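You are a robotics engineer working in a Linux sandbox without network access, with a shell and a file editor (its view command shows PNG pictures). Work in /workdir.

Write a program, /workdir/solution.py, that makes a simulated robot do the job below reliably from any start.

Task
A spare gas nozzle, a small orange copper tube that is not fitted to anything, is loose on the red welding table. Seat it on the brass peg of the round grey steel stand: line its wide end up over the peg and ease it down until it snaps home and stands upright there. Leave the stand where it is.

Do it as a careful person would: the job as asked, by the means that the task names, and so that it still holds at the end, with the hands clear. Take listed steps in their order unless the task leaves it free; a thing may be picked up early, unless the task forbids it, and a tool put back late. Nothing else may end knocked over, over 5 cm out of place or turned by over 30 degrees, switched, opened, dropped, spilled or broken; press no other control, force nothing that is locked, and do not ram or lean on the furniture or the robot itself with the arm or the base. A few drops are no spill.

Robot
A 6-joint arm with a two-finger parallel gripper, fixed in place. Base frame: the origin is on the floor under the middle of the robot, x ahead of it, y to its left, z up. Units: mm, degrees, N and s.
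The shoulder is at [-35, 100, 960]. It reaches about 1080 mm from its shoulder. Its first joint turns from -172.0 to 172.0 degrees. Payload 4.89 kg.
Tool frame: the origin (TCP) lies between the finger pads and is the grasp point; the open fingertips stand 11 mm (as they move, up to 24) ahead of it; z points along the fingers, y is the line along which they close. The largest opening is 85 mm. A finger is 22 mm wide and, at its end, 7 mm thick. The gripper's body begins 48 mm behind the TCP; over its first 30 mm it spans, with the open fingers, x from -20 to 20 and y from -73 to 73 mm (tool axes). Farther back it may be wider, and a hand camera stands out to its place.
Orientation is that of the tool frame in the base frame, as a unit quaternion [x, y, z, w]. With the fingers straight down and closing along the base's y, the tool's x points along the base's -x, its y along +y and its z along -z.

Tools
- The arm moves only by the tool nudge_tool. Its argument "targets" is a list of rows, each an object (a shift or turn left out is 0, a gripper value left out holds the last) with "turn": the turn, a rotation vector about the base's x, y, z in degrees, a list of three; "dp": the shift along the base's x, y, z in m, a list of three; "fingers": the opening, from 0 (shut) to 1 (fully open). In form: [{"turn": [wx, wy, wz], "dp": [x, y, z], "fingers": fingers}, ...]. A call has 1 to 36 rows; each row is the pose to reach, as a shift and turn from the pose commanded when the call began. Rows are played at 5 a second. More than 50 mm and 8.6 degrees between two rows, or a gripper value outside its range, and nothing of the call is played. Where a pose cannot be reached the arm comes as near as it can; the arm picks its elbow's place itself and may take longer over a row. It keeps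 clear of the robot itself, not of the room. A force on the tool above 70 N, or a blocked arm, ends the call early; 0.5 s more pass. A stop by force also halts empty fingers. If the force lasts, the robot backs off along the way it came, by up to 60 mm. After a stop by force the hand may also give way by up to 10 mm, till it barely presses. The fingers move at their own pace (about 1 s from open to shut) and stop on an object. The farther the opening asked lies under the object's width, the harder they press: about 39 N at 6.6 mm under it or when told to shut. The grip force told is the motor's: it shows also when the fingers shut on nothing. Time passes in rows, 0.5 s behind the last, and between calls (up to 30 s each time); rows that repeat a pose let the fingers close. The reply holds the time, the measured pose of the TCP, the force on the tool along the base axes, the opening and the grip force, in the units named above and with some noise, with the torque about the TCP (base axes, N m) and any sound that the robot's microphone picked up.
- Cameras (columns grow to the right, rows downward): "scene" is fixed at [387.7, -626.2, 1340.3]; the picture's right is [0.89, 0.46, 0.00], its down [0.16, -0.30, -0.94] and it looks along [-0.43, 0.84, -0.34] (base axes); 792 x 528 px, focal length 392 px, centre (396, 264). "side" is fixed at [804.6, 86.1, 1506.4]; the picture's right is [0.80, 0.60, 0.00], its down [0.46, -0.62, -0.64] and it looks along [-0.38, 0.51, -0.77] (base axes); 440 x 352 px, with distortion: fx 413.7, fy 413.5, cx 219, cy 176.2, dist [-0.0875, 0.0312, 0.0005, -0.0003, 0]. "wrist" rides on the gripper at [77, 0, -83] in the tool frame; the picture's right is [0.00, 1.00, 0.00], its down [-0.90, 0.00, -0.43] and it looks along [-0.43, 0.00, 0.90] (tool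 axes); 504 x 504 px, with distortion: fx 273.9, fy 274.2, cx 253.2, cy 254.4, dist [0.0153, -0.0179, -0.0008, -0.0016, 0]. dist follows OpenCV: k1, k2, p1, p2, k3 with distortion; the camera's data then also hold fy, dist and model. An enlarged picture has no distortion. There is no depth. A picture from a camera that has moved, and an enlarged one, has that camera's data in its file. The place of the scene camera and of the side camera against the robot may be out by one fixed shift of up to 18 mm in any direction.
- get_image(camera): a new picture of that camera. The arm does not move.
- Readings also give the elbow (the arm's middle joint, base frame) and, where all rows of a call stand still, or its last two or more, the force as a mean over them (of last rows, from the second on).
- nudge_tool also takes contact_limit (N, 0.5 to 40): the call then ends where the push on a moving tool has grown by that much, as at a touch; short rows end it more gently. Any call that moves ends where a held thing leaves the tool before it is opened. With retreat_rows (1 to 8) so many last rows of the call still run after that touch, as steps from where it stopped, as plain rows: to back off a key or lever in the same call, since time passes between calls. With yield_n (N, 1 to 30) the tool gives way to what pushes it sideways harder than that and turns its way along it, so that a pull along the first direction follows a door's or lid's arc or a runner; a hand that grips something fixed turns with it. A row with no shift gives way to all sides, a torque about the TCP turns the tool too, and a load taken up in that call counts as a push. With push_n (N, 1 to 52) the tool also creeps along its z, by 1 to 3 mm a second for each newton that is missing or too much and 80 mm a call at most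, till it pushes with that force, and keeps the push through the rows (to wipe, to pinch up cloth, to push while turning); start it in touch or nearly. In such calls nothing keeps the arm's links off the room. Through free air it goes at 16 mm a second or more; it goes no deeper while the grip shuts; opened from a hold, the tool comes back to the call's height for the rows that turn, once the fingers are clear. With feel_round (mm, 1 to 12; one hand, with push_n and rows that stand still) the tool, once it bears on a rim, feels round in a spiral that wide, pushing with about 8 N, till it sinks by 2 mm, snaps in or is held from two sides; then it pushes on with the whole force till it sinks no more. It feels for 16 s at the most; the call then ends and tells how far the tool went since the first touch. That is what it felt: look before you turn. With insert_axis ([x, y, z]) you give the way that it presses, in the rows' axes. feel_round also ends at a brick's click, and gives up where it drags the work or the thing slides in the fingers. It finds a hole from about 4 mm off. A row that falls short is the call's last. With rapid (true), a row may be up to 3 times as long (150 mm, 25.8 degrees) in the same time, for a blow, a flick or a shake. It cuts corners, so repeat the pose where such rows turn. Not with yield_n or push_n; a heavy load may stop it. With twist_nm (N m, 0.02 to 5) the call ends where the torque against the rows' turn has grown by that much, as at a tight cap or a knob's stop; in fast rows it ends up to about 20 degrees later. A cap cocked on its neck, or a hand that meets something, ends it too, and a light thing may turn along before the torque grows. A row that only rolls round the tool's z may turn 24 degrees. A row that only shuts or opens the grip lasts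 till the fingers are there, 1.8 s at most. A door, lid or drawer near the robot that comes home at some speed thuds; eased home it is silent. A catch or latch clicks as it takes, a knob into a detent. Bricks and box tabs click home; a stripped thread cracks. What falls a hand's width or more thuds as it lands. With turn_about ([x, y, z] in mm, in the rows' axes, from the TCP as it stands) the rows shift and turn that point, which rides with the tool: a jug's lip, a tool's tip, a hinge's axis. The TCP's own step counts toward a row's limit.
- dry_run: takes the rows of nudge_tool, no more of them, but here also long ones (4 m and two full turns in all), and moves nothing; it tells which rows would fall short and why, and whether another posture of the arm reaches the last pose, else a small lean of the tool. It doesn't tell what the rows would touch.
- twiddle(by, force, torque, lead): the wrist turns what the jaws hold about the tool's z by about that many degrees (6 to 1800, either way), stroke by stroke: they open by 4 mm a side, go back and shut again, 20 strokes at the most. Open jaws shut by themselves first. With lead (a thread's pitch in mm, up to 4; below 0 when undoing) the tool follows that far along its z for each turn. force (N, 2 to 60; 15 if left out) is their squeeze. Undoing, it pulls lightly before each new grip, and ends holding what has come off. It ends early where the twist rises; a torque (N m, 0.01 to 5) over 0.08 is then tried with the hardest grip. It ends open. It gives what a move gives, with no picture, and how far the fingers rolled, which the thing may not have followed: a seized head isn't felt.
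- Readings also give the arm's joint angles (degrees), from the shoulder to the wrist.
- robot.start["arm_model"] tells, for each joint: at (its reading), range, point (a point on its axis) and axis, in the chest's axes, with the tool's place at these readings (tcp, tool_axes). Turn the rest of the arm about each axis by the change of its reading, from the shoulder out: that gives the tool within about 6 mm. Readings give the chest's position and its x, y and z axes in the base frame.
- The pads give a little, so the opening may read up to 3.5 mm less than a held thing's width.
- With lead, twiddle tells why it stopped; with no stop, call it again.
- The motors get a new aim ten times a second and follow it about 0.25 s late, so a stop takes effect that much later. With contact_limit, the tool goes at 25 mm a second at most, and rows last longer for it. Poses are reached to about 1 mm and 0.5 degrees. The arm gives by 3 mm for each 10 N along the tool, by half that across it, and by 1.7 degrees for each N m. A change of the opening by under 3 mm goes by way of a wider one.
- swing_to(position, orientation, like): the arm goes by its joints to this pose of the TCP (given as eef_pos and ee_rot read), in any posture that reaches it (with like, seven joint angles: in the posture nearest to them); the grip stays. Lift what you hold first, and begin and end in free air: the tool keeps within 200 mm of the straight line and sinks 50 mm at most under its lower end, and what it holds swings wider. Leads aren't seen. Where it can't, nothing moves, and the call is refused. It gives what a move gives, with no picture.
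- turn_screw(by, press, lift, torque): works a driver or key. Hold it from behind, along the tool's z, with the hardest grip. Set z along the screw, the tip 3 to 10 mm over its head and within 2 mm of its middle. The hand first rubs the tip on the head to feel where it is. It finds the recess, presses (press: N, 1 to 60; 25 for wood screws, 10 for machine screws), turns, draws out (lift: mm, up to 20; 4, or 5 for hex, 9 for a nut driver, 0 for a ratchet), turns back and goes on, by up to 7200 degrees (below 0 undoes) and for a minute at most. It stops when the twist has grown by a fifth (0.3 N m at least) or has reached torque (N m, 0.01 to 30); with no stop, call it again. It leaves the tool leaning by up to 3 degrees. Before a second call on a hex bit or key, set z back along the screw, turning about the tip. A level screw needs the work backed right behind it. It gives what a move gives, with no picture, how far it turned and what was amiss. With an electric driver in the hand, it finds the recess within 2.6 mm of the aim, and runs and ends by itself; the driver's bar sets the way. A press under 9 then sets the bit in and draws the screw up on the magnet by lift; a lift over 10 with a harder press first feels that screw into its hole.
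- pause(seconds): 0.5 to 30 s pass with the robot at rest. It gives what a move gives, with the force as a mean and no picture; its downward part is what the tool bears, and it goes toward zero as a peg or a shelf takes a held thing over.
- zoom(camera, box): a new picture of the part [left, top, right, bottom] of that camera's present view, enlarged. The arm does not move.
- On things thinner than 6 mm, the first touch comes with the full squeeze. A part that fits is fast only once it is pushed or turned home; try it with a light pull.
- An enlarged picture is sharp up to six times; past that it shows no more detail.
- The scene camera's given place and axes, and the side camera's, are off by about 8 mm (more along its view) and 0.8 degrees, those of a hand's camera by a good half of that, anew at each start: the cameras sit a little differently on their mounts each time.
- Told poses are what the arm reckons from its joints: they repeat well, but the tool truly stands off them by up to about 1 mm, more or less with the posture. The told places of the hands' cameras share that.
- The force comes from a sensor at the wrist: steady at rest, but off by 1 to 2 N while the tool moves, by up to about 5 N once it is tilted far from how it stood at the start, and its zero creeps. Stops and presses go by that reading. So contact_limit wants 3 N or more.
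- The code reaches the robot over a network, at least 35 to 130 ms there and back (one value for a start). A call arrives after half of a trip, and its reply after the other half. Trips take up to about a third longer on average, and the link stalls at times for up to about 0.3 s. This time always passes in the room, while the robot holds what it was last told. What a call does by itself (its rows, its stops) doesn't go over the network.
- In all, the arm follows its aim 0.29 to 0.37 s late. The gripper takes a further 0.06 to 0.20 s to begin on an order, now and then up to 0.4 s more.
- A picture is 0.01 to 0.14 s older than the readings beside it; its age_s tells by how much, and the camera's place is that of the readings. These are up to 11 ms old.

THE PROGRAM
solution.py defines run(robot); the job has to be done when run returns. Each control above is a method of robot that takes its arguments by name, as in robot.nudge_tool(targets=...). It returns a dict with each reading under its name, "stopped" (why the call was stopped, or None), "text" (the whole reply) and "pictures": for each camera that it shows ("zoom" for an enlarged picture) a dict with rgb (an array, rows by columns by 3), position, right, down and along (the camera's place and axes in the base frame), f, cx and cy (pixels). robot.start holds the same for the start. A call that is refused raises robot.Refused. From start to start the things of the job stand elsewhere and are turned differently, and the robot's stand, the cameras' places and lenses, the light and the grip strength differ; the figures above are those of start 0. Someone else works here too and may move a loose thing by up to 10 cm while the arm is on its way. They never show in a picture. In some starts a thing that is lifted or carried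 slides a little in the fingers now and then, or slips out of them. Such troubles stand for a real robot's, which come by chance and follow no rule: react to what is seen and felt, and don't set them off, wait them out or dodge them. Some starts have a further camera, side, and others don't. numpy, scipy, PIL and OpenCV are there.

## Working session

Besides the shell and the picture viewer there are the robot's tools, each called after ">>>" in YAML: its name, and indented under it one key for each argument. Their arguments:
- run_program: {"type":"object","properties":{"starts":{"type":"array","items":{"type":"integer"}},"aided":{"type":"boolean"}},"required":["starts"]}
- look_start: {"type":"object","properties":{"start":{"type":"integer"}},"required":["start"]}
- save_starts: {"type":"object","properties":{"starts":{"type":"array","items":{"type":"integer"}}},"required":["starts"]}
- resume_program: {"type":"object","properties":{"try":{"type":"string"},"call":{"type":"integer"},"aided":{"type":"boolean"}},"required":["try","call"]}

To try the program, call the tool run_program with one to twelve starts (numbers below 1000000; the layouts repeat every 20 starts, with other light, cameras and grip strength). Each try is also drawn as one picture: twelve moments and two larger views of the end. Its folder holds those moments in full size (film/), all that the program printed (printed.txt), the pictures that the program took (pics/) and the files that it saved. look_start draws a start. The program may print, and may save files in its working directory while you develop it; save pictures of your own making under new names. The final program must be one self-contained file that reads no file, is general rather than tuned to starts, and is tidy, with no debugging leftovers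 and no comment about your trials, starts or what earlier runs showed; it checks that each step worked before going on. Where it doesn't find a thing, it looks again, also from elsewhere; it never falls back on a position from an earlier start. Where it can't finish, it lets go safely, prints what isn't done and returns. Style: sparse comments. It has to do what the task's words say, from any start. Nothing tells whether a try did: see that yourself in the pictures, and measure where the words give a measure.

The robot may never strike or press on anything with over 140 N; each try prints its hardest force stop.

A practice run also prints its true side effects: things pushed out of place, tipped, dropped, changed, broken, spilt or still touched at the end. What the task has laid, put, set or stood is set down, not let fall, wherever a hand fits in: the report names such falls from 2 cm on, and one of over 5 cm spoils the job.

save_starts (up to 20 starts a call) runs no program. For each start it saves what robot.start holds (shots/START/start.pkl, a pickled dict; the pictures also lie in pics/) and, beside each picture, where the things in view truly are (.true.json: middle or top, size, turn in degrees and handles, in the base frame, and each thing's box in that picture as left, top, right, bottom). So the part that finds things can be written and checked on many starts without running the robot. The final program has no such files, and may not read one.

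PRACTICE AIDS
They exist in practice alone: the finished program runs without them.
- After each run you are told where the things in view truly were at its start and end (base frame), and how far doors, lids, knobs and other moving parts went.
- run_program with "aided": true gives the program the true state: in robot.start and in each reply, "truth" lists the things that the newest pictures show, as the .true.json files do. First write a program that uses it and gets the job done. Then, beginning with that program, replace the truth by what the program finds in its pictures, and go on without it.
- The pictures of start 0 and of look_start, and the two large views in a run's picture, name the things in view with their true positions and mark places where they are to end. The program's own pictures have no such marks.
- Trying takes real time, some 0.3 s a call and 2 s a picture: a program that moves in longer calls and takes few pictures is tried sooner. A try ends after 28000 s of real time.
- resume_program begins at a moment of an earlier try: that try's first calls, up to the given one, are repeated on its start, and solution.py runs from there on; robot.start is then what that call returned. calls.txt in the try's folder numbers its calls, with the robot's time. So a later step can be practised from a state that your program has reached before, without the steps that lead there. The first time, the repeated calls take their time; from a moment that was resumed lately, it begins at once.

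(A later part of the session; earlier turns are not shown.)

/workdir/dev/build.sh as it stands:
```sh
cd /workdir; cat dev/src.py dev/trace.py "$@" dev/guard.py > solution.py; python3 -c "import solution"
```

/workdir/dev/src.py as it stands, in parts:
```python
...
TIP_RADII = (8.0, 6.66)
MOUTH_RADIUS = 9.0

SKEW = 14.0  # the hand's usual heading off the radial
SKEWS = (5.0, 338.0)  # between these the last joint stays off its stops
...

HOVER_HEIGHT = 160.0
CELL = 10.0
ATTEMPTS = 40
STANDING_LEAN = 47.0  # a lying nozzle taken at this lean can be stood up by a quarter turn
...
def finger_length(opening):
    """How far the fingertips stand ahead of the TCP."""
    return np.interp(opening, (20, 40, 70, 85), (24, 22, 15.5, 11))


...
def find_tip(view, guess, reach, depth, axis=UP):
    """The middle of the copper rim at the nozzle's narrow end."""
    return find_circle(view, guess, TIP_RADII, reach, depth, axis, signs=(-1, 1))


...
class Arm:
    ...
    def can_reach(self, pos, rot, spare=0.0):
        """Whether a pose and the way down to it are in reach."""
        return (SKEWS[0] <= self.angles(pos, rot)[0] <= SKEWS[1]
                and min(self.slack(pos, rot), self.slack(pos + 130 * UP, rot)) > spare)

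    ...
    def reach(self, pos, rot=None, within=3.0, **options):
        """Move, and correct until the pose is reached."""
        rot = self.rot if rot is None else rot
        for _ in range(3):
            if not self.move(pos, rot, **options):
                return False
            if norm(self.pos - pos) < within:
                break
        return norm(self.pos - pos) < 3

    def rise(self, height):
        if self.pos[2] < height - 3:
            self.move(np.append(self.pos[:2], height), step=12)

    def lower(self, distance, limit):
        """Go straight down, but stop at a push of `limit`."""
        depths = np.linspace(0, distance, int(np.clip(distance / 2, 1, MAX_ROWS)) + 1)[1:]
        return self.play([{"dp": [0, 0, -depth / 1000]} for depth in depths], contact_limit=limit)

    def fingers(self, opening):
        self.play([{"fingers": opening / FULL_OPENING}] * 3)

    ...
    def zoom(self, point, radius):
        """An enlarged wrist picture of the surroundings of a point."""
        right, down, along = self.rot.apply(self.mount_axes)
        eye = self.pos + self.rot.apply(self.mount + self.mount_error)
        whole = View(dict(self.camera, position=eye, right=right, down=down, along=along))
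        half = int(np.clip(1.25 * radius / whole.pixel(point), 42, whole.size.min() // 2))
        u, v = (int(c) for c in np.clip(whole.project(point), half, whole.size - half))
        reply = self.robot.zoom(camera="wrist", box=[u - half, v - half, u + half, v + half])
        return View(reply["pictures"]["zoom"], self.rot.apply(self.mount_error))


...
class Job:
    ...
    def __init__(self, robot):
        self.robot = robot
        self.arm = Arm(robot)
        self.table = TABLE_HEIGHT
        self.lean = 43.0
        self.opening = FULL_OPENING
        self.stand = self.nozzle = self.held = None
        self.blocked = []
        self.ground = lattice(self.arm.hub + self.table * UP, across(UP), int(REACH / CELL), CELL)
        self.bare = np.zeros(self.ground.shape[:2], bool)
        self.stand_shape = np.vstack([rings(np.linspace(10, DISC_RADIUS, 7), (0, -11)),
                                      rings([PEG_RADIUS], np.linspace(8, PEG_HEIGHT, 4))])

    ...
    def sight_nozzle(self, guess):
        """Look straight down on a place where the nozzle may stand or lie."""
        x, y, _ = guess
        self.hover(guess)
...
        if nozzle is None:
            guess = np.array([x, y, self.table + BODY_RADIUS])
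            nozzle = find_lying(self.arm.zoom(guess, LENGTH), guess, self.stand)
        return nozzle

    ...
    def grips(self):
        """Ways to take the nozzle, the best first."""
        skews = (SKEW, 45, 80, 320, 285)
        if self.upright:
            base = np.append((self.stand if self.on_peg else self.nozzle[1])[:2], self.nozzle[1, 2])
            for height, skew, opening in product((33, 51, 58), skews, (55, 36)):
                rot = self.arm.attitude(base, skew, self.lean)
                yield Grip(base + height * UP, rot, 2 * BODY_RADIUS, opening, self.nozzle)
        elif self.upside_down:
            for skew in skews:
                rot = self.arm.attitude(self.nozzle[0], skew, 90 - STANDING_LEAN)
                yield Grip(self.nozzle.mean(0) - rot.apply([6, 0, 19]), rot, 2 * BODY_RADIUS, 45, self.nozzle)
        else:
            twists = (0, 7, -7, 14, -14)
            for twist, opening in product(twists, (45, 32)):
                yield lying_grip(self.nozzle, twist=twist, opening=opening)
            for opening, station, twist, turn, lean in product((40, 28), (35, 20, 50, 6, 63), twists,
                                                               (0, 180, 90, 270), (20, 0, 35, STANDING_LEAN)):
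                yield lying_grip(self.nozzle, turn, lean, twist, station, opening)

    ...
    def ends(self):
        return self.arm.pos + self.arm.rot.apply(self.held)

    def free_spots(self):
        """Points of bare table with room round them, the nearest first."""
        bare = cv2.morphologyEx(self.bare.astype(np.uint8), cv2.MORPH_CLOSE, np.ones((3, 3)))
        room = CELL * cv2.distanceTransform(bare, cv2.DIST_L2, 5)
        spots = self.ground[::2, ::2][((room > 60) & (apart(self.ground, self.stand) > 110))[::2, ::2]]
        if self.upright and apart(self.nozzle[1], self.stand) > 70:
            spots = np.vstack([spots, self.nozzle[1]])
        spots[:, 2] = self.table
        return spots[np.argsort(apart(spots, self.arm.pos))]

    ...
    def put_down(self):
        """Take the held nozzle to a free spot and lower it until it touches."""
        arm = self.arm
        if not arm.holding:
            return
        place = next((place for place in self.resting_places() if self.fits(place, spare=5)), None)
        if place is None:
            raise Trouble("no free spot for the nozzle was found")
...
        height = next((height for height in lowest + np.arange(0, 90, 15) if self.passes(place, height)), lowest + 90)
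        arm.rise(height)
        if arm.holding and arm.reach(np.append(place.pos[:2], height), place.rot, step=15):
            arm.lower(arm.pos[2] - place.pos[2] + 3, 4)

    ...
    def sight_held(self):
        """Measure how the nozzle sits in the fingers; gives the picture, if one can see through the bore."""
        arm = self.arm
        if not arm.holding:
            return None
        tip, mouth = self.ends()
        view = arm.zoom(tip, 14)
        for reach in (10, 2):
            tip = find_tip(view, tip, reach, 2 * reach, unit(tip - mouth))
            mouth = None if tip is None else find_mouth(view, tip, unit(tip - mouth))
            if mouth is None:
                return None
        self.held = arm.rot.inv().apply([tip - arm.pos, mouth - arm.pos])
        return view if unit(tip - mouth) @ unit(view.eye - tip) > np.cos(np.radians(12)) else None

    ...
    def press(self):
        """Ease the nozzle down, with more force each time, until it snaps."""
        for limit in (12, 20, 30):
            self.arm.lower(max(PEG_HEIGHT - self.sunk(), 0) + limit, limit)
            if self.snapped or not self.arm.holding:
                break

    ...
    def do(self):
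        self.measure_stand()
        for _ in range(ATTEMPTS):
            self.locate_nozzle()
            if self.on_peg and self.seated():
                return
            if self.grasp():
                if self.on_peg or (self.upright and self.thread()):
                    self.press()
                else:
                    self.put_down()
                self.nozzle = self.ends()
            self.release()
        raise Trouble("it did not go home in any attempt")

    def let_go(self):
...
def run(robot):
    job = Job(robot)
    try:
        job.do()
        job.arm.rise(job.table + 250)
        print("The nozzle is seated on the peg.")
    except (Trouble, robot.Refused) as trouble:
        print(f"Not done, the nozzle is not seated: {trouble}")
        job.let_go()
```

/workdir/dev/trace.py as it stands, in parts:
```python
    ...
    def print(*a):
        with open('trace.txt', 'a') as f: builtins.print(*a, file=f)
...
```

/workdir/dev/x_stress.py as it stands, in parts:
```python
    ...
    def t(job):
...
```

```bash
cd /workdir && python3 - <<'E'
s=open('dev/src.py').read()
def rep(a,b):
    global s
    assert s.count(a)==1,(s.count(a),a)
    s=s.replace(a,b)
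rep("> np.cos(np.radians(12)) else None","> np.cos(np.radians(BORE_CONE)) else None")
rep('''MOUTH_RADIUS = 9.0
''','''MOUTH_RADIUS = 9.0
BORE_CONE = 10.5  # seen from farther off its axis, the nozzle's wall hides the peg
''')
rep('''                    self.put_down()
                self.nozzle = self.ends()
''','''                    self.put_down()
                if not self.arm.holding:
                    print("The nozzle slipped out of the fingers.")
                self.nozzle = self.ends()
''')
rep('''        self.held = None

    # Seating
''','''        self.held = None

    # Seating
''')
for doc in ('''    """How far the fingertips stand ahead of the TCP."""
''','''        """Move, and correct until the pose is reached."""
''','''        """An enlarged wrist picture of the surroundings of a point."""
''','''        """Go straight down, but stop at a push of `limit`."""
''','''        """Look straight down on a place where the nozzle may stand or lie."""
''','''        """Take the held nozzle to a free spot and lower it until it touches."""
''','''        """Ease the nozzle down, with more force each time, until it snaps."""
''','''    """The middle of the copper rim at the nozzle's narrow end."""
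''','''        """Ways to take the nozzle, the best first."""
''','''        """Whether a pose and the way down to it are in reach."""
'''):
    rep(doc,'')
rep('''        self.stand = self.nozzle = self.held = None
''','''        self.stand = self.nozzle = self.held = None
''')
rep('''        job.arm.rise(job.table + 250)
''','''        job.arm.rise(job.table + CLEAR_HEIGHT)
''')
rep('''HOVER_HEIGHT = 160.0
CELL = 10.0
''','''HOVER_HEIGHT, CLEAR_HEIGHT = 160.0, 250.0
MAP_CELL = 10.0
''')
s=s.replace("REACH / CELL), CELL)","REACH / MAP_CELL), MAP_CELL)").replace("room = CELL *","room = MAP_CELL *")
open('dev/src.py','w').write(s)
E
python3 - <<'E'
import ast,re
s=open('/workdir/dev/src.py').read(); t=ast.parse(s)
names=[n.name for n in ast.walk(t) if isinstance(n,(ast.FunctionDef,ast.ClassDef))]+[x.id for n in t.body if isinstance(n,ast.Assign) for x in ast.walk(n.targets[0]) if isinstance(x,ast.Name)]
print('used once:',[n for n in set(names) if len(re.findall(r'\b'+n+r'\b',s))<2]); print('long:',[i+1 for i,l in enumerate(s.split('\n')) if len(l)>120], 'CELL' , re.findall(r'\bCELL\b',s))
for f in ast.walk(t):
    if isinstance(f,ast.FunctionDef):
        st={n.id for n in ast.walk(f) if isinstance(n,ast.Name) and isinstance(n.ctx,ast.Store)}|{a.arg for a in f.args.args}
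        ld={n.id for n in ast.walk(f) if isinstance(n,ast.Name) and isinstance(n.ctx,ast.Load)}
        if st-ld-{'_','self'}: print(f.name,st-ld-{'_','self'})
E
sed -n '/^# The job/,$p' dev/src.py
```

```text
used once: ['run']
long: [] CELL []
circle_votes {'vote'}
# The job

class Job:
    """`stand` is the middle of the disc's top. `nozzle` holds the tip (the narrow end) and the
    mouth as last known, and `held` the same two points in the tool's frame."""

    def __init__(self, robot):
        self.robot = robot
        self.arm = Arm(robot)
        self.table = TABLE_HEIGHT
        self.lean = 43.0
        self.opening = FULL_OPENING
        self.stand = self.nozzle = self.held = None
        self.blocked = []
        self.ground = lattice(self.arm.hub + self.table * UP, across(UP), int(REACH / MAP_CELL), MAP_CELL)
        self.bare = np.zeros(self.ground.shape[:2], bool)
        self.stand_shape = np.vstack([rings(np.linspace(10, DISC_RADIUS, 7), (0, -11)),
                                      rings([PEG_RADIUS], np.linspace(8, PEG_HEIGHT, 4))])

    @property
    def peg(self):
        return self.stand + PEG_HEIGHT * UP

    def attitude(self, point):
        return self.arm.attitude(point, SKEW, self.lean)

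    def hover(self, point, height=HOVER_HEIGHT, rot=None):
        self.arm.rise(self.table + min(height, HOVER_HEIGHT))
        return self.arm.reach(np.append(point[:2], self.table + height), self.attitude(point) if rot is None else rot)

    # Finding things

    def table_bearings(self):
        """Bearings that cover the red table's reachable part, as the fixed cameras show it."""
        bearings = np.arange(-150, 151, 5)
        ground = np.array([[self.arm.place(r, b, self.table) for r in range(450, int(REACH), 20)] for b in bearings])
        red = np.zeros(ground.shape[:2], bool)
        for picture in self.robot.start["pictures"].values():
            rgb, seen = View(picture).sample(ground)
            red |= is_red(rgb) & seen
        area = red.sum(1)
        if area.max() < 5:
            return self.arm.polar(self.arm.pos)[1] + np.array([0, -35, 35])
        low, high = bearings[area >= 0.25 * area.max()][[0, -1]]
        cover = np.linspace(low, high, 2 * int(np.ceil((high - low + 1) / 35)) + 1)[1::2]
        return sorted(cover, key=lambda b: abs(b - self.arm.polar(self.arm.pos)[1]))

    def viewpoints(self, near):
        """Radius, bearing and height over the table of the places to look from."""
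        if near is not None:
            radius, bearing, _ = self.arm.polar(near)
            yield max(radius - 170, 480), bearing, HOVER_HEIGHT
            yield max(radius - 250, 480), bearing + 6, 250
        for radius, height, offset in ((550, 250, 0), (700, 250, 15), (480, 320, -15)):
            for bearing in self.table_bearings():
                yield radius, bearing + offset, height

    def look(self):
        """A wrist picture; it also adds to the map of bare table."""
        view = self.arm.look()
        rgb, seen = view.sample(self.ground)
        self.bare |= is_red(rgb) & seen
        return view

    def search(self, name, spot, confirm, near):
        for radius, bearing, height in self.viewpoints(near):
            self.hover(self.arm.place(radius, bearing, 0), height)
            for guess in spot(self.look(), self.table):
                found = confirm(guess) if apart(guess, self.arm.hub) < REACH + 30 else None
                if found is not None:
                    return found
        raise Trouble(f"the {name} was not found within reach")

    def locate_stand(self):
        def confirm(guess):
            return find_stand(self.arm.zoom(guess, DISC_RADIUS + 25), guess, 10)

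        self.stand = self.search("stand", spot_stands, confirm, self.stand)

    def calibrate(self):
        """Sight the stand from three sides; that gives its place and the camera's true mount."""
        arm = self.arm
        equations, sightings = [np.hstack([np.zeros((3, 3)), 0.02 * np.eye(3)])], [np.zeros(3)]
        for skew, lean in ((6, 43), (38, 43), (SKEW, 60)):
            rot = arm.attitude(self.stand, skew, lean)
            arm.move(self.stand + rot.apply(85 * unit(arm.mount)), rot)
            disc = find_stand(arm.zoom(self.stand, DISC_RADIUS + 15), self.stand, 25)
            if disc is None:
                return False
            equations.append(np.hstack([np.eye(3), -arm.rot.as_matrix()]))
            sightings.append(disc)
        equations, sightings = np.vstack(equations), np.concatenate(sightings)
        fit = np.linalg.lstsq(equations, sightings, rcond=None)[0]
        if np.abs(equations @ fit - sightings).max() > 1.2 or norm(fit[3:]) > 35:
            return False
        self.stand, arm.mount_error = fit[:3], fit[3:]
        self.table = self.stand[2] - DISC_HEIGHT
        x, _, z = arm.mount + arm.mount_error
        self.lean = np.clip(np.degrees(np.arctan2(x, -z)), 39, 49)
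        return True

    def measure_stand(self):
        for _ in range(4):
            self.locate_stand()
            if self.calibrate():
                return
        raise Trouble("the stand could not be measured")

    def sight_standing(self, top, reach, depth=12):
        view = self.arm.zoom(top, TIP_RADII[0] + reach)
        tip = find_tip(view, top, reach, depth)
        if tip is None or tip[2] < self.table + LENGTH - 6:
            return None
        if tip[2] > self.table + LENGTH + 35 and apart(tip, self.stand) > DISC_RADIUS:
            # Upside down, the wide end looks like a tip that is nearer to the camera.
            mouth = view.through(tip, (self.table + LENGTH) * UP)
            return np.array([mouth - LENGTH * UP, mouth])
        return np.array([tip, tip - LENGTH * UP])

    def sight_nozzle(self, guess):
        x, y, _ = guess
        self.hover(guess)
        nozzle = self.sight_standing(np.array([x, y, self.table + LENGTH + 15]), 30, 30)
        if nozzle is None:
            guess = np.array([x, y, self.table + BODY_RADIUS])
            nozzle = find_lying(self.arm.zoom(guess, LENGTH), guess, self.stand)
        return nozzle

    def locate_nozzle(self):
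        near = self.stand if self.nozzle is None else self.nozzle.mean(0)
        nozzle = None if self.nozzle is None else self.sight_nozzle(near)
        self.nozzle = self.search("nozzle", spot_nozzles, self.sight_nozzle, near) if nozzle is None else nozzle

    @property
    def upright(self):
        return unit(self.nozzle[0] - self.nozzle[1])[2] > 0.9

    @property
    def upside_down(self):
        return unit(self.nozzle[1] - self.nozzle[0])[2] > 0.9

    @property
    def on_peg(self):
        return self.upright and apart(self.nozzle[0], self.stand) < 14 and self.nozzle[1, 2] < self.peg[2]

    # Picking up and putting down

    def stand_in_tool(self, pos, rot):
        return rot.inv().apply(self.stand + self.stand_shape - pos)

    def fits(self, grip, spare=0.0):
        """Whether the hand can get to a grip and work its fingers there without touching anything known."""
        pos, rot, width, opening, _ = grip
        if any(norm(pos - old.pos) < 10 and (rot * old.rot.inv()).magnitude() < 0.3 for old in self.blocked):
            return False
        return (self.arm.can_reach(pos, rot, spare)
                and not in_hand(self.stand_in_tool(pos, rot), width, opening, self.arm.mount))

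    def grips(self):
        skews = (SKEW, 45, 80, 320, 285)
        if self.upright:
            base = np.append((self.stand if self.on_peg else self.nozzle[1])[:2], self.nozzle[1, 2])
            for height, skew, opening in product((33, 51, 58), skews, (55, 36)):
                rot = self.arm.attitude(base, skew, self.lean)
                yield Grip(base + height * UP, rot, 2 * BODY_RADIUS, opening, self.nozzle)
        elif self.upside_down:
            for skew in skews:
                rot = self.arm.attitude(self.nozzle[0], skew, 90 - STANDING_LEAN)
                yield Grip(self.nozzle.mean(0) - rot.apply([6, 0, 19]), rot, 2 * BODY_RADIUS, 45, self.nozzle)
        else:
            twists = (0, 7, -7, 14, -14)
            for twist, opening in product(twists, (45, 32)):
                yield lying_grip(self.nozzle, twist=twist, opening=opening)
            for opening, station, twist, turn, lean in product((40, 28), (35, 20, 50, 6, 63), twists,
                                                               (0, 180, 90, 270), (20, 0, 35, STANDING_LEAN)):
                yield lying_grip(self.nozzle, turn, lean, twist, station, opening)

    def grasp(self):
        """Come down round the nozzle and shut the fingers; True if it is held."""
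        arm = self.arm
        grip = next(filter(self.fits, self.grips()), None)
        if grip is None:
            raise Trouble("the nozzle is where the hand cannot take it")
        pos, rot, width, self.opening, nozzle = grip
        self.hover(pos, rot=rot)
        arm.fingers(self.opening)
        for height, options in ((nozzle[:, 2].max() + 40, {"step": 15}), (pos[2], {"step": 8, "contact_limit": 6})):
            if not arm.reach(np.append(pos[:2], max(height, pos[2])), rot, **options):
                self.blocked.append(grip)
                return False
            if self.upright and not self.on_peg:
                seen = self.sight_standing(nozzle[0], 12)
                if seen is None:
                    return False
                pos, nozzle = pos + (seen - nozzle)[0], seen
        arm.reach(pos, rot, within=0.7, step=3, contact_limit=6)
        arm.fingers(width + 8)
        arm.fingers(0)
        self.nozzle, self.held = nozzle, arm.rot.inv().apply(nozzle - arm.pos)
        return arm.holding and abs(arm.state["gripper_width"] - width) < 5

    def ends(self):
        return self.arm.pos + self.arm.rot.apply(self.held)

    def free_spots(self):
        """Points of bare table with room round them, the nearest first."""
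        bare = cv2.morphologyEx(self.bare.astype(np.uint8), cv2.MORPH_CLOSE, np.ones((3, 3)))
        room = MAP_CELL * cv2.distanceTransform(bare, cv2.DIST_L2, 5)
        spots = self.ground[::2, ::2][((room > 60) & (apart(self.ground, self.stand) > 110))[::2, ::2]]
        if self.upright and apart(self.nozzle[1], self.stand) > 70:
            spots = np.vstack([spots, self.nozzle[1]])
        spots[:, 2] = self.table
        return spots[np.argsort(apart(spots, self.arm.pos))]

    def resting_places(self):
        """Grips that stand the held nozzle on a free spot, or else lay it so that the next grip can."""
        arm = self.arm
        width = arm.state["gripper_width"]
        tip, mouth = self.held
        skew, lean, _ = arm.angles(arm.pos, arm.rot)
        laying_lean = lean - 90 if self.upside_down else lean
        standing_lean = np.degrees(np.arctan2(tip[0] - mouth[0], mouth[2] - tip[2]))
        stands = abs(standing_lean) < MAX_LEAN and abs(tip[1] - mouth[1]) < LENGTH / 2 and norm(mouth) > 28
        skews = sorted(np.arange(SKEW, SKEWS[1], 15), key=lambda other: abs(other - skew))
        for spot, new_skew in product(self.free_spots(), skews):
            rot = arm.attitude(spot, new_skew, standing_lean if stands else laying_lean)
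            ends = rot.apply(self.held)
            pos = spot - (ends[1] if stands else np.append(ends.mean(0)[:2], ends[:, 2].min() - BODY_RADIUS))
            if stands or self.fits(lying_grip(pos + ends), spare=20):
                yield Grip(pos, rot, width, self.opening, pos + ends)

    def passes(self, place, height):
        """Whether the hand and the nozzle clear the stand on their way to a place at this height."""
        arm = self.arm
        tip, mouth = self.held
        hanging = 55 * unit(mouth - tip) if self.upright else 0  # it may have slid down in the fingers
        core = np.linspace(tip, mouth + hanging, 16)
        start, goal = ((np.append(pos[:2], height), rot) for pos, rot in ((arm.pos, arm.rot), place[:2]))
        for pose in arm.path(start, goal, 10):
            points = self.stand_in_tool(*pose)
            if in_hand(points, place.width, place.width + 10, arm.mount) or norm(points - core[:, None]).min() < 18:
                return False
        return True

    def put_down(self):
        arm = self.arm
        if not arm.holding:
            return
        place = next((place for place in self.resting_places() if self.fits(place, spare=5)), None)
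        if place is None:
            raise Trouble("no free spot for the nozzle was found")
        lowest = max(arm.pos[2], self.table + norm(self.held).max() + BODY_RADIUS + 10)
        height = next((height for height in lowest + np.arange(0, 90, 15) if self.passes(place, height)), lowest + 90)
        arm.rise(height)
        if arm.holding and arm.reach(np.append(place.pos[:2], height), place.rot, step=15):
            arm.lower(arm.pos[2] - place.pos[2] + 3, 4)

    def release(self):
        self.arm.fingers(self.opening)
        self.arm.rise(self.table + HOVER_HEIGHT)
        self.arm.fingers(FULL_OPENING)
        self.held = None

    # Seating

    def sight_held(self):
        """Measure how the nozzle sits in the fingers; gives the picture, if one can see through the bore."""
        arm = self.arm
        if not arm.holding:
            return None
        tip, mouth = self.ends()
        view = arm.zoom(tip, 14)
        for reach in (10, 2):
            tip = find_tip(view, tip, reach, 2 * reach, unit(tip - mouth))
            mouth = None if tip is None else find_mouth(view, tip, unit(tip - mouth))
            if mouth is None:
                return None
        self.held = arm.rot.inv().apply([tip - arm.pos, mouth - arm.pos])
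        return view if unit(tip - mouth) @ unit(view.eye - tip) > np.cos(np.radians(BORE_CONE)) else None

    def bring(self, target, rot=None, **options):
        """Put the held nozzle's mouth at a point, with its axis upright."""
        rot = self.arm.rot if rot is None else rot
        axis = rot.apply(unit(self.held[0] - self.held[1]))
        tilt = np.cross(axis, UP)
        if norm(tilt) > np.radians(1.5):
            rot = Rotation.from_rotvec(unit(tilt) * np.arccos(axis[2])) * rot
        return self.arm.reach(target - rot.apply(self.held[1]), rot, **options)

    def carry(self):
        """Lift the nozzle and take it over the peg, checking the grip after each leg."""
        over = self.peg + 20 * UP
        start = np.append(self.ends()[1, :2], over[2])
        short = over + (start - over) * 65 / max(apart(start, over), 65)
        legs = ((start, None, {"step": 12}),
                (short, self.attitude(short), {"step": 15}),
                (over, self.attitude(over), {"step": 10, "contact_limit": 6}))
        return all(self.bring(point, rot, **options) and self.sight_held() for point, rot, options in legs)

    def line_up(self):
        """Centre the mouth just over the peg, as seen through the bore."""
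        for _ in range(5):
            view = self.sight_held()
            tip, mouth = self.ends()
            peg = None if view is None else find_peg(view, tip, mouth, self.peg)
            if peg is None:
                return False
            self.stand = peg - PEG_HEIGHT * UP
            if apart(mouth, peg) < 0.8 and mouth[2] < peg[2] + 8:
                break
            self.bring(peg + 5 * UP, within=0.4, step=6)
        return apart(mouth, peg) < 2

    def sunk(self):
        return self.peg[2] - self.ends()[1, 2]

    def enter(self):
        self.arm.lower(10 - self.sunk(), 4)
        return self.arm.holding and self.sunk() > 6

    def thread(self):
        """Get the held nozzle's mouth over the peg's end."""
        for _ in range(3):
            if not self.carry():
                return False
            if self.line_up():
                if self.enter():
                    return True
            elif self.sight_held():
                self.locate_stand()
        return False

    @property
    def snapped(self):
        return "snap" in self.arm.heard

    def press(self):
        for limit in (12, 20, 30):
            self.arm.lower(max(PEG_HEIGHT - self.sunk(), 0) + limit, limit)
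            if self.snapped or not self.arm.holding:
                break

    def seated(self):
        """Whether the tip shows straight over the disc's middle, a nozzle's length above it."""
        self.hover(self.stand, self.nozzle[0, 2] - self.table + 50)
        disc = find_circle(self.arm.zoom(self.stand, DISC_RADIUS + 15), self.stand, [DISC_RADIUS], 15, depth=8)
        nozzle = self.sight_standing(self.nozzle[0], 10)
        if disc is None or nozzle is None:
            return False
        self.stand, self.nozzle = disc, nozzle
        return norm(nozzle[1] - disc) < (3 if self.snapped else 1)

    def do(self):
        self.measure_stand()
        for _ in range(ATTEMPTS):
            self.locate_nozzle()
            if self.on_peg and self.seated():
                return
            if self.grasp():
                if self.on_peg or (self.upright and self.thread()):
                    self.press()
                else:
                    self.put_down()
                if not self.arm.holding:
                    print("The nozzle slipped out of the fingers.")
                self.nozzle = self.ends()
            self.release()
        raise Trouble("it did not go home in any attempt")

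    def let_go(self):
        """Leave a held nozzle on the table or on whatever is under it, and draw the hand away."""
        if self.held is not None and self.arm.holding:
            try:
                self.put_down()
            except (Trouble, self.robot.Refused):
                self.arm.lower(self.ends()[:, 2].min() - self.table, 4)
        self.release()


def run(robot):
    job = Job(robot)
    try:
        job.do()
        job.arm.rise(job.table + CLEAR_HEIGHT)
        print("The nozzle is seated on the peg.")
    except (Trouble, robot.Refused) as trouble:
        print(f"Not done, the nozzle is not seated: {trouble}")
        job.let_go()
```

```bash
cd /workdir && cp dev/src.py solution.py && python3 -c "import solution" && grep -nE "open\(|trace|truth|import os|pickle" solution.py; md5sum solution.py
```

```text
265e29a085dcc446478e99b3d6a6e88f  solution.py
```

>>> run_program:
  starts: [1000,1001,1002,1003,1004,1005,1006,1007,1008,1009,1010,1011]

```text
start 1000: the program ran to its end; ended at 63 s after 43 calls; force stops 0; side effects: none; picture: runs/027_start1000/film.png
truly, at the start (base frame, mm): nozzle stand middle [648.0, 496.0, 777.0], turned -4.0 degrees
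truly, at the end (base frame, mm): nozzle stand middle [648.0, 496.0, 777.0], turned -4.0 degrees; new gas nozzle middle [648.0, 496.0, 808.0], turned -73.0 degrees
The nozzle is seated on the peg.

start 1001: the program ran to its end; ended at 67 s after 46 calls; force stops 0; side effects: none; picture: runs/027_start1001/film.png
truly, at the start (base frame, mm): nozzle stand middle [631.0, 565.0, 777.0], turned -88.0 degrees
truly, at the end (base frame, mm): nozzle stand middle [631.0, 564.0, 777.0], turned -88.0 degrees; new gas nozzle middle [631.0, 564.0, 808.0], turned -39.0 degrees
The nozzle is seated on the peg.

start 1002: the program ran to its end; ended at 67 s after 45 calls; force stops 0; side effects: none; picture: runs/027_start1002/film.png
truly, at the start (base frame, mm): nozzle stand middle [634.0, 499.0, 777.0], turned -179.0 degrees
truly, at the end (base frame, mm): nozzle stand middle [634.0, 499.0, 777.0], turned -179.0 degrees; new gas nozzle middle [634.0, 499.0, 808.0], turned -39.0 degrees
The nozzle is seated on the peg.

start 1003: the program ran to its end; ended at 86 s after 54 calls; force stops 0; side effects: none; picture: runs/027_start1003/film.png
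truly, at the start (base frame, mm): nozzle stand middle [716.0, 538.0, 777.0], turned -61.0 degrees; thin test plate middle [530.0, 675.0, 769.0], turned -50.0 degrees; steel base plate middle [430.0, 725.0, 754.0], turned -45.0 degrees; thick test plate middle [531.0, 668.0, 762.0], turned -42.0 degrees; welded test plate middle [547.0, 681.0, 774.0], turned -7.0 degrees; tacked steel tee middle [410.0, 795.0, 786.0], turned -45.0 degrees
truly, at the end (base frame, mm): nozzle stand middle [716.0, 538.0, 777.0], turned -61.0 degrees; new gas nozzle middle [716.0, 538.0, 808.0], turned -20.0 degrees; welded test plate middle [547.0, 681.0, 774.0], turned -7.0 degrees; thin test plate middle [530.0, 675.0, 769.0], turned -50.0 degrees; thick test plate middle [531.0, 668.0, 762.0], turned -42.0 degrees; steel base plate middle [430.0, 725.0, 754.0], turned -45.0 degrees
truly, parts that move: torch trigger slides from 0 (shut) to 5 (open) mm: -0 at the start, -0 to -0 on the way, -0 at the end
The nozzle is seated on the peg.

start 1004: the program ran to its end; ended at 74 s after 56 calls; force stops 0; side effects: none; picture: runs/027_start1004/film.png
truly, at the start (base frame, mm): nozzle stand middle [467.0, 588.0, 777.0], turned 146.0 degrees
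truly, at the end (base frame, mm): nozzle stand middle [466.0, 588.0, 777.0], turned 146.0 degrees; new gas nozzle middle [466.0, 588.0, 808.0], turned -28.0 degrees
The nozzle is seated on the peg.

start 1005: the program ran to its end; ended at 67 s after 45 calls; force stops 0; side effects: none; picture: runs/027_start1005/film.png
truly, at the start (base frame, mm): nozzle stand middle [595.0, 672.0, 777.0], turned 5.0 degrees; new gas nozzle middle [742.0, 531.0, 785.0], turned -45.0 degrees
truly, at the end (base frame, mm): nozzle stand middle [595.0, 672.0, 777.0], turned 5.0 degrees; new gas nozzle middle [595.0, 672.0, 808.0], turned -32.0 degrees; thick test plate middle [531.0, 1022.0, 762.0], turned -42.0 degrees; thin test plate middle [530.0, 1028.0, 769.0], turned -50.0 degrees; welded test plate middle [546.0, 1035.0, 774.0], turned -7.0 degrees
The nozzle is seated on the peg.

start 1006: the program ran to its end; ended at 75 s after 51 calls; force stops 0; side effects: none; picture: runs/027_start1006/film.png
truly, at the start (base frame, mm): nozzle stand middle [794.0, 672.0, 777.0], turned 153.0 degrees; new gas nozzle middle [742.0, 460.0, 785.0], turned -45.0 degrees
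truly, at the end (base frame, mm): nozzle stand middle [794.0, 672.0, 777.0], turned 153.0 degrees; new gas nozzle middle [794.0, 672.0, 808.0], turned -43.0 degrees; welded test plate middle [547.0, 964.0, 774.0], turned -7.0 degrees
The nozzle is seated on the peg.

start 1007: the program ran to its end; ended at 77 s after 51 calls; force stops 0; side effects: none; picture: runs/027_start1007/film.png
truly, at the start (base frame, mm): nozzle stand middle [436.0, 818.0, 777.0], turned -63.0 degrees
truly, at the end (base frame, mm): nozzle stand middle [436.0, 818.0, 777.0], turned -63.0 degrees; new gas nozzle middle [436.0, 818.0, 808.0], turned -22.0 degrees; thin test plate middle [495.0, 1064.0, 769.0], turned -50.0 degrees; thick test plate middle [495.0, 1057.0, 762.0], turned -42.0 degrees; welded test plate middle [511.0, 1070.0, 774.0], turned -7.0 degrees; steel base plate middle [394.0, 1115.0, 754.0], turned -45.0 degrees; tacked steel tee middle [374.0, 1184.0, 786.0], turned -45.0 degrees
The nozzle is seated on the peg.

start 1008: the program ran to its end; ended at 75 s after 53 calls; force stops 0; side effects: none; picture: runs/027_start1008/film.png
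truly, at the start (base frame, mm): nozzle stand middle [697.0, 474.0, 777.0], turned -122.0 degrees
truly, at the end (base frame, mm): nozzle stand middle [697.0, 474.0, 777.0], turned -122.0 degrees; new gas nozzle middle [697.0, 474.0, 808.0], turned -47.0 degrees
The nozzle is seated on the peg.

start 1009: the program ran to its end; ended at 66 s after 47 calls; force stops 0; side effects: none; picture: runs/027_start1009/film.png
truly, at the start (base frame, mm): nozzle stand middle [710.0, 683.0, 777.0], turned 139.0 degrees
truly, at the end (base frame, mm): nozzle stand middle [710.0, 682.0, 777.0], turned 139.0 degrees; new gas nozzle middle [710.0, 682.0, 808.0], turned -43.0 degrees; welded test plate middle [546.0, 1035.0, 774.0], turned -7.0 degrees
The nozzle is seated on the peg.

start 1010: the program ran to its end; ended at 70 s after 48 calls; force stops 0; side effects: none; picture: runs/027_start1010/film.png
truly, at the start (base frame, mm): nozzle stand middle [793.0, 433.0, 777.0], turned -10.0 degrees
truly, at the end (base frame, mm): nozzle stand middle [794.0, 433.0, 777.0], turned -10.0 degrees; new gas nozzle middle [794.0, 433.0, 808.0], turned -29.0 degrees; welded test plate middle [547.0, 681.0, 774.0], turned -7.0 degrees; thick test plate middle [531.0, 668.0, 762.0], turned -42.0 degrees; thin test plate middle [530.0, 675.0, 769.0], turned -50.0 degrees
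The nozzle is seated on the peg.

start 1011: the program ran to its end; ended at 169 s after 101 calls; force stops 0; side effects: none; picture: runs/027_start1011/film.png
truly, at the start (base frame, mm): nozzle stand middle [641.0, 584.0, 777.0], turned -144.0 degrees
truly, at the end (base frame, mm): nozzle stand middle [641.0, 584.0, 777.0], turned -144.0 degrees; new gas nozzle middle [641.0, 584.0, 808.0], turned -56.0 degrees
The nozzle slipped out of the fingers.
The nozzle slipped out of the fingers.
The nozzle is seated on the peg.
```

>>> run_program:
  starts: [1012,1013,1014,1015,1016,1017,1018,1019,52340,52341,52342,52343]

```text
start 1012: the program ran to its end; ended at 65 s after 44 calls; force stops 0; side effects: none; picture: runs/028_start1012/film.png
truly, at the start (base frame, mm): nozzle stand middle [610.0, 691.0, 777.0], turned 146.0 degrees
truly, at the end (base frame, mm): nozzle stand middle [610.0, 691.0, 777.0], turned 146.0 degrees; new gas nozzle middle [610.0, 691.0, 808.0], turned -32.0 degrees; thick test plate middle [531.0, 1022.0, 762.0], turned -42.0 degrees; welded test plate middle [547.0, 1035.0, 774.0], turned -7.0 degrees; thin test plate middle [530.0, 1028.0, 769.0], turned -50.0 degrees
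The nozzle is seated on the peg.

start 1013: the program ran to its end; ended at 62 s after 44 calls; force stops 0; side effects: none; picture: runs/028_start1013/film.png
truly, at the start (base frame, mm): nozzle stand middle [845.0, 640.0, 777.0], turned 142.0 degrees
truly, at the end (base frame, mm): nozzle stand middle [845.0, 640.0, 777.0], turned 142.0 degrees; new gas nozzle middle [845.0, 640.0, 808.0], turned -41.0 degrees
The nozzle is seated on the peg.

start 1014: the program ran to its end; ended at 66 s after 45 calls; force stops 0; side effects: none; picture: runs/028_start1014/film.png
truly, at the start (base frame, mm): nozzle stand middle [633.0, 504.0, 777.0], turned 10.0 degrees; new gas nozzle middle [742.0, 460.0, 785.0], turned -45.0 degrees
truly, at the end (base frame, mm): nozzle stand middle [633.0, 504.0, 777.0], turned 10.0 degrees; new gas nozzle middle [633.0, 504.0, 808.0], turned -38.0 degrees
The nozzle is seated on the peg.

start 1015: the program ran to its end; ended at 69 s after 45 calls; force stops 0; side effects: none; picture: runs/028_start1015/film.png
truly, at the start (base frame, mm): nozzle stand middle [580.0, 543.0, 777.0], turned 156.0 degrees
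truly, at the end (base frame, mm): nozzle stand middle [580.0, 543.0, 777.0], turned 156.0 degrees; new gas nozzle middle [580.0, 543.0, 808.0], turned -35.0 degrees
The nozzle is seated on the peg.

start 1016: the program ran to its end; ended at 67 s after 47 calls; force stops 0; side effects: none; picture: runs/028_start1016/film.png
truly, at the start (base frame, mm): nozzle stand middle [645.0, 641.0, 777.0], turned 52.0 degrees; new gas nozzle middle [601.0, 460.0, 785.0], turned -45.0 degrees
truly, at the end (base frame, mm): nozzle stand middle [645.0, 641.0, 777.0], turned 52.0 degrees; new gas nozzle middle [645.0, 641.0, 808.0], turned -38.0 degrees
The nozzle is seated on the peg.

start 1017: the program ran to its end; ended at 68 s after 45 calls; force stops 0; side effects: none; picture: runs/028_start1017/film.png
truly, at the start (base frame, mm): nozzle stand middle [723.0, 624.0, 777.0], turned 127.0 degrees
truly, at the end (base frame, mm): nozzle stand middle [723.0, 624.0, 777.0], turned 127.0 degrees; new gas nozzle middle [723.0, 624.0, 808.0], turned -43.0 degrees
The nozzle is seated on the peg.

start 1018: the program ran to its end; ended at 64 s after 44 calls; force stops 0; side effects: none; picture: runs/028_start1018/film.png
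truly, at the start (base frame, mm): nozzle stand middle [538.0, 548.0, 777.0], turned -111.0 degrees
truly, at the end (base frame, mm): nozzle stand middle [538.0, 548.0, 777.0], turned -111.0 degrees; new gas nozzle middle [538.0, 548.0, 808.0], turned -34.0 degrees
The nozzle is seated on the peg.

start 1019: the program ran to its end; ended at 65 s after 45 calls; force stops 0; side effects: none; picture: runs/028_start1019/film.png
truly, at the start (base frame, mm): nozzle stand middle [512.0, 509.0, 777.0], turned 50.0 degrees; new gas nozzle middle [707.0, 495.0, 785.0], turned -45.0 degrees
truly, at the end (base frame, mm): nozzle stand middle [512.0, 509.0, 777.0], turned 50.0 degrees; new gas nozzle middle [512.0, 509.0, 808.0], turned -34.0 degrees
The nozzle is seated on the peg.

start 52340: the program ran to its end; ended at 64 s after 45 calls; force stops 0; side effects: none; picture: runs/028_start52340/film.png
truly, at the start (base frame, mm): nozzle stand middle [648.0, 497.0, 777.0], turned -4.0 degrees
truly, at the end (base frame, mm): nozzle stand middle [647.0, 497.0, 777.0], turned -4.0 degrees; new gas nozzle middle [647.0, 497.0, 808.0], turned -43.0 degrees
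The nozzle is seated on the peg.

start 52341: the program ran to its end; ended at 65 s after 45 calls; force stops 0; side effects: none; picture: runs/028_start52341/film.png
truly, at the start (base frame, mm): nozzle stand middle [631.0, 564.0, 777.0], turned -88.0 degrees
truly, at the end (base frame, mm): nozzle stand middle [631.0, 564.0, 777.0], turned -88.0 degrees; new gas nozzle middle [631.0, 564.0, 808.0], turned -39.0 degrees
The nozzle is seated on the peg.

start 52342: the program ran to its end; ended at 67 s after 47 calls; force stops 0; side effects: none; picture: runs/028_start52342/film.png
truly, at the start (base frame, mm): nozzle stand middle [634.0, 499.0, 777.0], turned -179.0 degrees
truly, at the end (base frame, mm): nozzle stand middle [634.0, 499.0, 777.0], turned -179.0 degrees; new gas nozzle middle [634.0, 498.0, 808.0], turned -52.0 degrees
The nozzle is seated on the peg.

start 52343: the program ran to its end; ended at 103 s after 71 calls; force stops 0; side effects: none; picture: runs/028_start52343/film.png
truly, at the start (base frame, mm): nozzle stand middle [716.0, 538.0, 777.0], turned -61.0 degrees; new gas nozzle middle [742.0, 177.0, 785.0], turned -45.0 degrees
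truly, at the end (base frame, mm): nozzle stand middle [716.0, 538.0, 777.0], turned -61.0 degrees; new gas nozzle middle [716.0, 538.0, 808.0], turned -20.0 degrees; welded test plate middle [547.0, 681.0, 774.0], turned -7.0 degrees; thin test plate middle [530.0, 675.0, 769.0], turned -50.0 degrees; thick test plate middle [531.0, 668.0, 762.0], turned -42.0 degrees; steel base plate middle [430.0, 725.0, 754.0], turned -45.0 degrees
truly, parts that move: torch trigger slides from 0 (shut) to 5 (open) mm: -0 at the start, -0 to -0 on the way, -0 at the end
The nozzle is seated on the peg.
```

>>> run_program:
  starts: [52344,52345,52346,52347,52348,52349,52350,52351,52352,52353,52354,52355]

```text
start 52344: the program ran to its end; ended at 79 s after 53 calls; force stops 0; side effects: none; picture: runs/029_start52344/film.png
truly, at the start (base frame, mm): nozzle stand middle [467.0, 588.0, 777.0], turned 146.0 degrees
truly, at the end (base frame, mm): nozzle stand middle [467.0, 588.0, 777.0], turned 146.0 degrees; new gas nozzle middle [467.0, 588.0, 808.0], turned -28.0 degrees
The nozzle is seated on the peg.

start 52345: the program ran to its end; ended at 67 s after 45 calls; force stops 0; side effects: none; picture: runs/029_start52345/film.png
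truly, at the start (base frame, mm): nozzle stand middle [595.0, 672.0, 777.0], turned 5.0 degrees
truly, at the end (base frame, mm): nozzle stand middle [595.0, 672.0, 777.0], turned 5.0 degrees; new gas nozzle middle [595.0, 672.0, 808.0], turned -31.0 degrees; thick test plate middle [531.0, 1022.0, 762.0], turned -42.0 degrees; thin test plate middle [530.0, 1028.0, 769.0], turned -50.0 degrees; welded test plate middle [546.0, 1035.0, 774.0], turned -7.0 degrees
The nozzle is seated on the peg.

start 52346: the program ran to its end; ended at 71 s after 49 calls; force stops 0; side effects: none; picture: runs/029_start52346/film.png
truly, at the start (base frame, mm): nozzle stand middle [794.0, 672.0, 777.0], turned 153.0 degrees
truly, at the end (base frame, mm): nozzle stand middle [794.0, 672.0, 777.0], turned 153.0 degrees; new gas nozzle middle [794.0, 672.0, 808.0], turned -37.0 degrees; welded test plate middle [547.0, 964.0, 774.0], turned -7.0 degrees
The nozzle is seated on the peg.

start 52347: the program ran to its end; ended at 80 s after 51 calls; force stops 0; side effects: none; picture: runs/029_start52347/film.png
truly, at the start (base frame, mm): nozzle stand middle [436.0, 818.0, 777.0], turned -63.0 degrees
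truly, at the end (base frame, mm): nozzle stand middle [436.0, 818.0, 777.0], turned -63.0 degrees; new gas nozzle middle [436.0, 818.0, 808.0], turned -24.0 degrees; thin test plate middle [495.0, 1063.0, 769.0], turned -50.0 degrees; thick test plate middle [496.0, 1057.0, 762.0], turned -42.0 degrees; welded test plate middle [511.0, 1070.0, 774.0], turned -7.0 degrees; steel base plate middle [395.0, 1114.0, 754.0], turned -45.0 degrees; tacked steel tee middle [375.0, 1184.0, 786.0], turned -45.0 degrees
The nozzle is seated on the peg.

start 52348: the program ran to its end; ended at 262 s after 145 calls; force stops 0; side effects: none; picture: runs/029_start52348/film.png
truly, at the start (base frame, mm): nozzle stand middle [697.0, 474.0, 777.0], turned -122.0 degrees
truly, at the end (base frame, mm): nozzle stand middle [697.0, 474.0, 777.0], turned -122.0 degrees; new gas nozzle middle [697.0, 474.0, 808.0], turned -93.0 degrees
The nozzle slipped out of the fingers.
The nozzle slipped out of the fingers.
The nozzle slipped out of the fingers.
The nozzle slipped out of the fingers.
The nozzle slipped out of the fingers.
The nozzle is seated on the peg.

start 52349: the program ran to its end; ended at 65 s after 43 calls; force stops 0; side effects: none; picture: runs/029_start52349/film.png
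truly, at the start (base frame, mm): nozzle stand middle [711.0, 682.0, 777.0], turned 139.0 degrees
truly, at the end (base frame, mm): nozzle stand middle [711.0, 683.0, 777.0], turned 139.0 degrees; new gas nozzle middle [711.0, 683.0, 808.0], turned -43.0 degrees; welded test plate middle [547.0, 1035.0, 774.0], turned -7.0 degrees
The nozzle is seated on the peg.

start 52350: the program ran to its end; ended at 68 s after 47 calls; force stops 0; side effects: none; picture: runs/029_start52350/film.png
truly, at the start (base frame, mm): nozzle stand middle [793.0, 433.0, 777.0], turned -10.0 degrees; thin test plate middle [530.0, 675.0, 769.0], turned -50.0 degrees; thick test plate middle [531.0, 668.0, 762.0], turned -42.0 degrees; steel base plate middle [430.0, 725.0, 754.0], turned -45.0 degrees; welded test plate middle [547.0, 681.0, 774.0], turned -7.0 degrees; tacked steel tee middle [410.0, 795.0, 786.0], turned -45.0 degrees
truly, at the end (base frame, mm): nozzle stand middle [794.0, 433.0, 777.0], turned -10.0 degrees; new gas nozzle middle [793.0, 433.0, 808.0], turned -29.0 degrees; welded test plate middle [547.0, 681.0, 774.0], turned -7.0 degrees; thick test plate middle [531.0, 668.0, 762.0], turned -42.0 degrees; thin test plate middle [530.0, 675.0, 769.0], turned -50.0 degrees
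The nozzle is seated on the peg.

start 52351: the program ran to its end; ended at 64 s after 43 calls; force stops 0; side effects: none; picture: runs/029_start52351/film.png
truly, at the start (base frame, mm): nozzle stand middle [641.0, 583.0, 777.0], turned -144.0 degrees
truly, at the end (base frame, mm): nozzle stand middle [641.0, 583.0, 777.0], turned -144.0 degrees; new gas nozzle middle [641.0, 583.0, 808.0], turned -35.0 degrees
The nozzle is seated on the peg.

start 52352: the program ran to its end; ended at 68 s after 45 calls; force stops 0; side effects: none; picture: runs/029_start52352/film.png
truly, at the start (base frame, mm): nozzle stand middle [610.0, 691.0, 777.0], turned 146.0 degrees
truly, at the end (base frame, mm): nozzle stand middle [610.0, 691.0, 777.0], turned 146.0 degrees; new gas nozzle middle [610.0, 691.0, 808.0], turned -32.0 degrees; thick test plate middle [531.0, 1022.0, 762.0], turned -42.0 degrees; welded test plate middle [547.0, 1035.0, 774.0], turned -7.0 degrees; thin test plate middle [530.0, 1028.0, 769.0], turned -50.0 degrees
The nozzle is seated on the peg.

start 52353: the program ran to its end; ended at 72 s after 50 calls; force stops 0; side effects: none; picture: runs/029_start52353/film.png
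truly, at the start (base frame, mm): nozzle stand middle [845.0, 640.0, 777.0], turned 142.0 degrees
truly, at the end (base frame, mm): nozzle stand middle [845.0, 640.0, 777.0], turned 142.0 degrees; new gas nozzle middle [845.0, 640.0, 808.0], turned -41.0 degrees
The nozzle is seated on the peg.

start 52354: the program ran to its end; ended at 71 s after 50 calls; force stops 0; side effects: none; picture: runs/029_start52354/film.png
truly, at the start (base frame, mm): nozzle stand middle [633.0, 504.0, 777.0], turned 10.0 degrees
truly, at the end (base frame, mm): nozzle stand middle [633.0, 504.0, 777.0], turned 10.0 degrees; new gas nozzle middle [633.0, 504.0, 808.0], turned -38.0 degrees
The nozzle is seated on the peg.

start 52355: the program ran to its end; ended at 70 s after 47 calls; force stops 0; side effects: none; picture: runs/029_start52355/film.png
truly, at the start (base frame, mm): nozzle stand middle [581.0, 542.0, 777.0], turned 156.0 degrees
truly, at the end (base frame, mm): nozzle stand middle [581.0, 543.0, 777.0], turned 155.0 degrees; new gas nozzle middle [581.0, 543.0, 808.0], turned -34.0 degrees
The nozzle is seated on the peg.
```

```bash
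cd /workdir && md5sum solution.py dev/src.py && wc -l solution.py && ls runs | tail -20 && grep -n "open(\|pickle\|imwrite\|truth\|\.save(" solution.py; python -m py_compile solution.py && echo ok
```

```text
265e29a085dcc446478e99b3d6a6e88f  solution.py
265e29a085dcc446478e99b3d6a6e88f  dev/src.py
855 solution.py
028_start1016
028_start1017
028_start1018
028_start1019
028_start52340
028_start52341
028_start52342
028_start52343
029_start52344
029_start52345
029_start52346
029_start52347
029_start52348
029_start52349
029_start52350
029_start52351
029_start52352
029_start52353
029_start52354
029_start52355
ok
```

```bash
cd /workdir && ls runs/029_start52348 runs/028_start52343; cat runs/029_start52348/printed.txt; echo ----; cat runs/028_start52343/printed.txt; echo ----; cat runs/028_start52343/calls.txt | head -80
```

```text
runs/028_start52343:
calls.txt
film
film.png
pics
printed.txt
solution.py

runs/029_start52348:
calls.txt
film
film.png
pics
printed.txt
solution.py
The nozzle slipped out of the fingers.
The nozzle slipped out of the fingers.
The nozzle slipped out of the fingers.
The nozzle slipped out of the fingers.
The nozzle slipped out of the fingers.
The nozzle is seated on the peg.
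----
The nozzle is seated on the peg.
----
1 5.7 s nudge_tool
2 5.8 s get_image
3 6.0 s zoom
4 9.5 s nudge_tool
5 9.7 s zoom
6 11.7 s nudge_tool
7 11.7 s zoom
8 13.6 s nudge_tool
9 13.7 s zoom
10 15.7 s nudge_tool
11 17.6 s nudge_tool
12 17.6 s get_image
13 19.3 s nudge_tool
14 19.4 s get_image
15 23.6 s nudge_tool
16 23.6 s zoom
17 23.9 s zoom
18 27.2 s nudge_tool
19 27.2 s get_image
20 30.8 s nudge_tool
21 30.8 s zoom
22 31.1 s zoom
23 32.9 s nudge_tool
24 32.9 s zoom
25 33.2 s zoom
26 34.3 s nudge_tool
27 34.4 s zoom
28 34.7 s zoom
29 39.8 s nudge_tool
30 39.8 s get_image
31 44.2 s nudge_tool
32 44.2 s zoom
33 44.5 s zoom
34 45.7 s nudge_tool
35 45.7 s zoom
36 46.0 s zoom
37 52.4 s nudge_tool
38 52.4 s get_image
39 54.6 s nudge_tool
40 54.6 s zoom
41 56.0 s nudge_tool
42 57.9 s nudge_tool
43 59.6 s nudge_tool
44 59.6 s zoom
45 63.7 s nudge_tool
46 63.7 s zoom
47 65.0 s nudge_tool
48 66.7 s nudge_tool
49 68.3 s nudge_tool
50 70.7 s nudge_tool
51 70.7 s zoom
52 76.4 s nudge_tool
53 76.4 s zoom
54 80.4 s nudge_tool
55 80.4 s zoom
56 80.8 s zoom
57 82.8 s nudge_tool
58 83.9 s nudge_tool
59 85.0 s nudge_tool
60 85.0 s zoom
61 87.5 s nudge_tool
62 91.1 s nudge_tool
63 93.0 s nudge_tool
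64 95.7 s nudge_tool
65 97.7 s nudge_tool
66 98.8 s nudge_tool
67 98.8 s zoom
68 100.2 s nudge_tool
69 100.2 s zoom
70 100.3 s zoom
71 103.1 s nudge_tool
```

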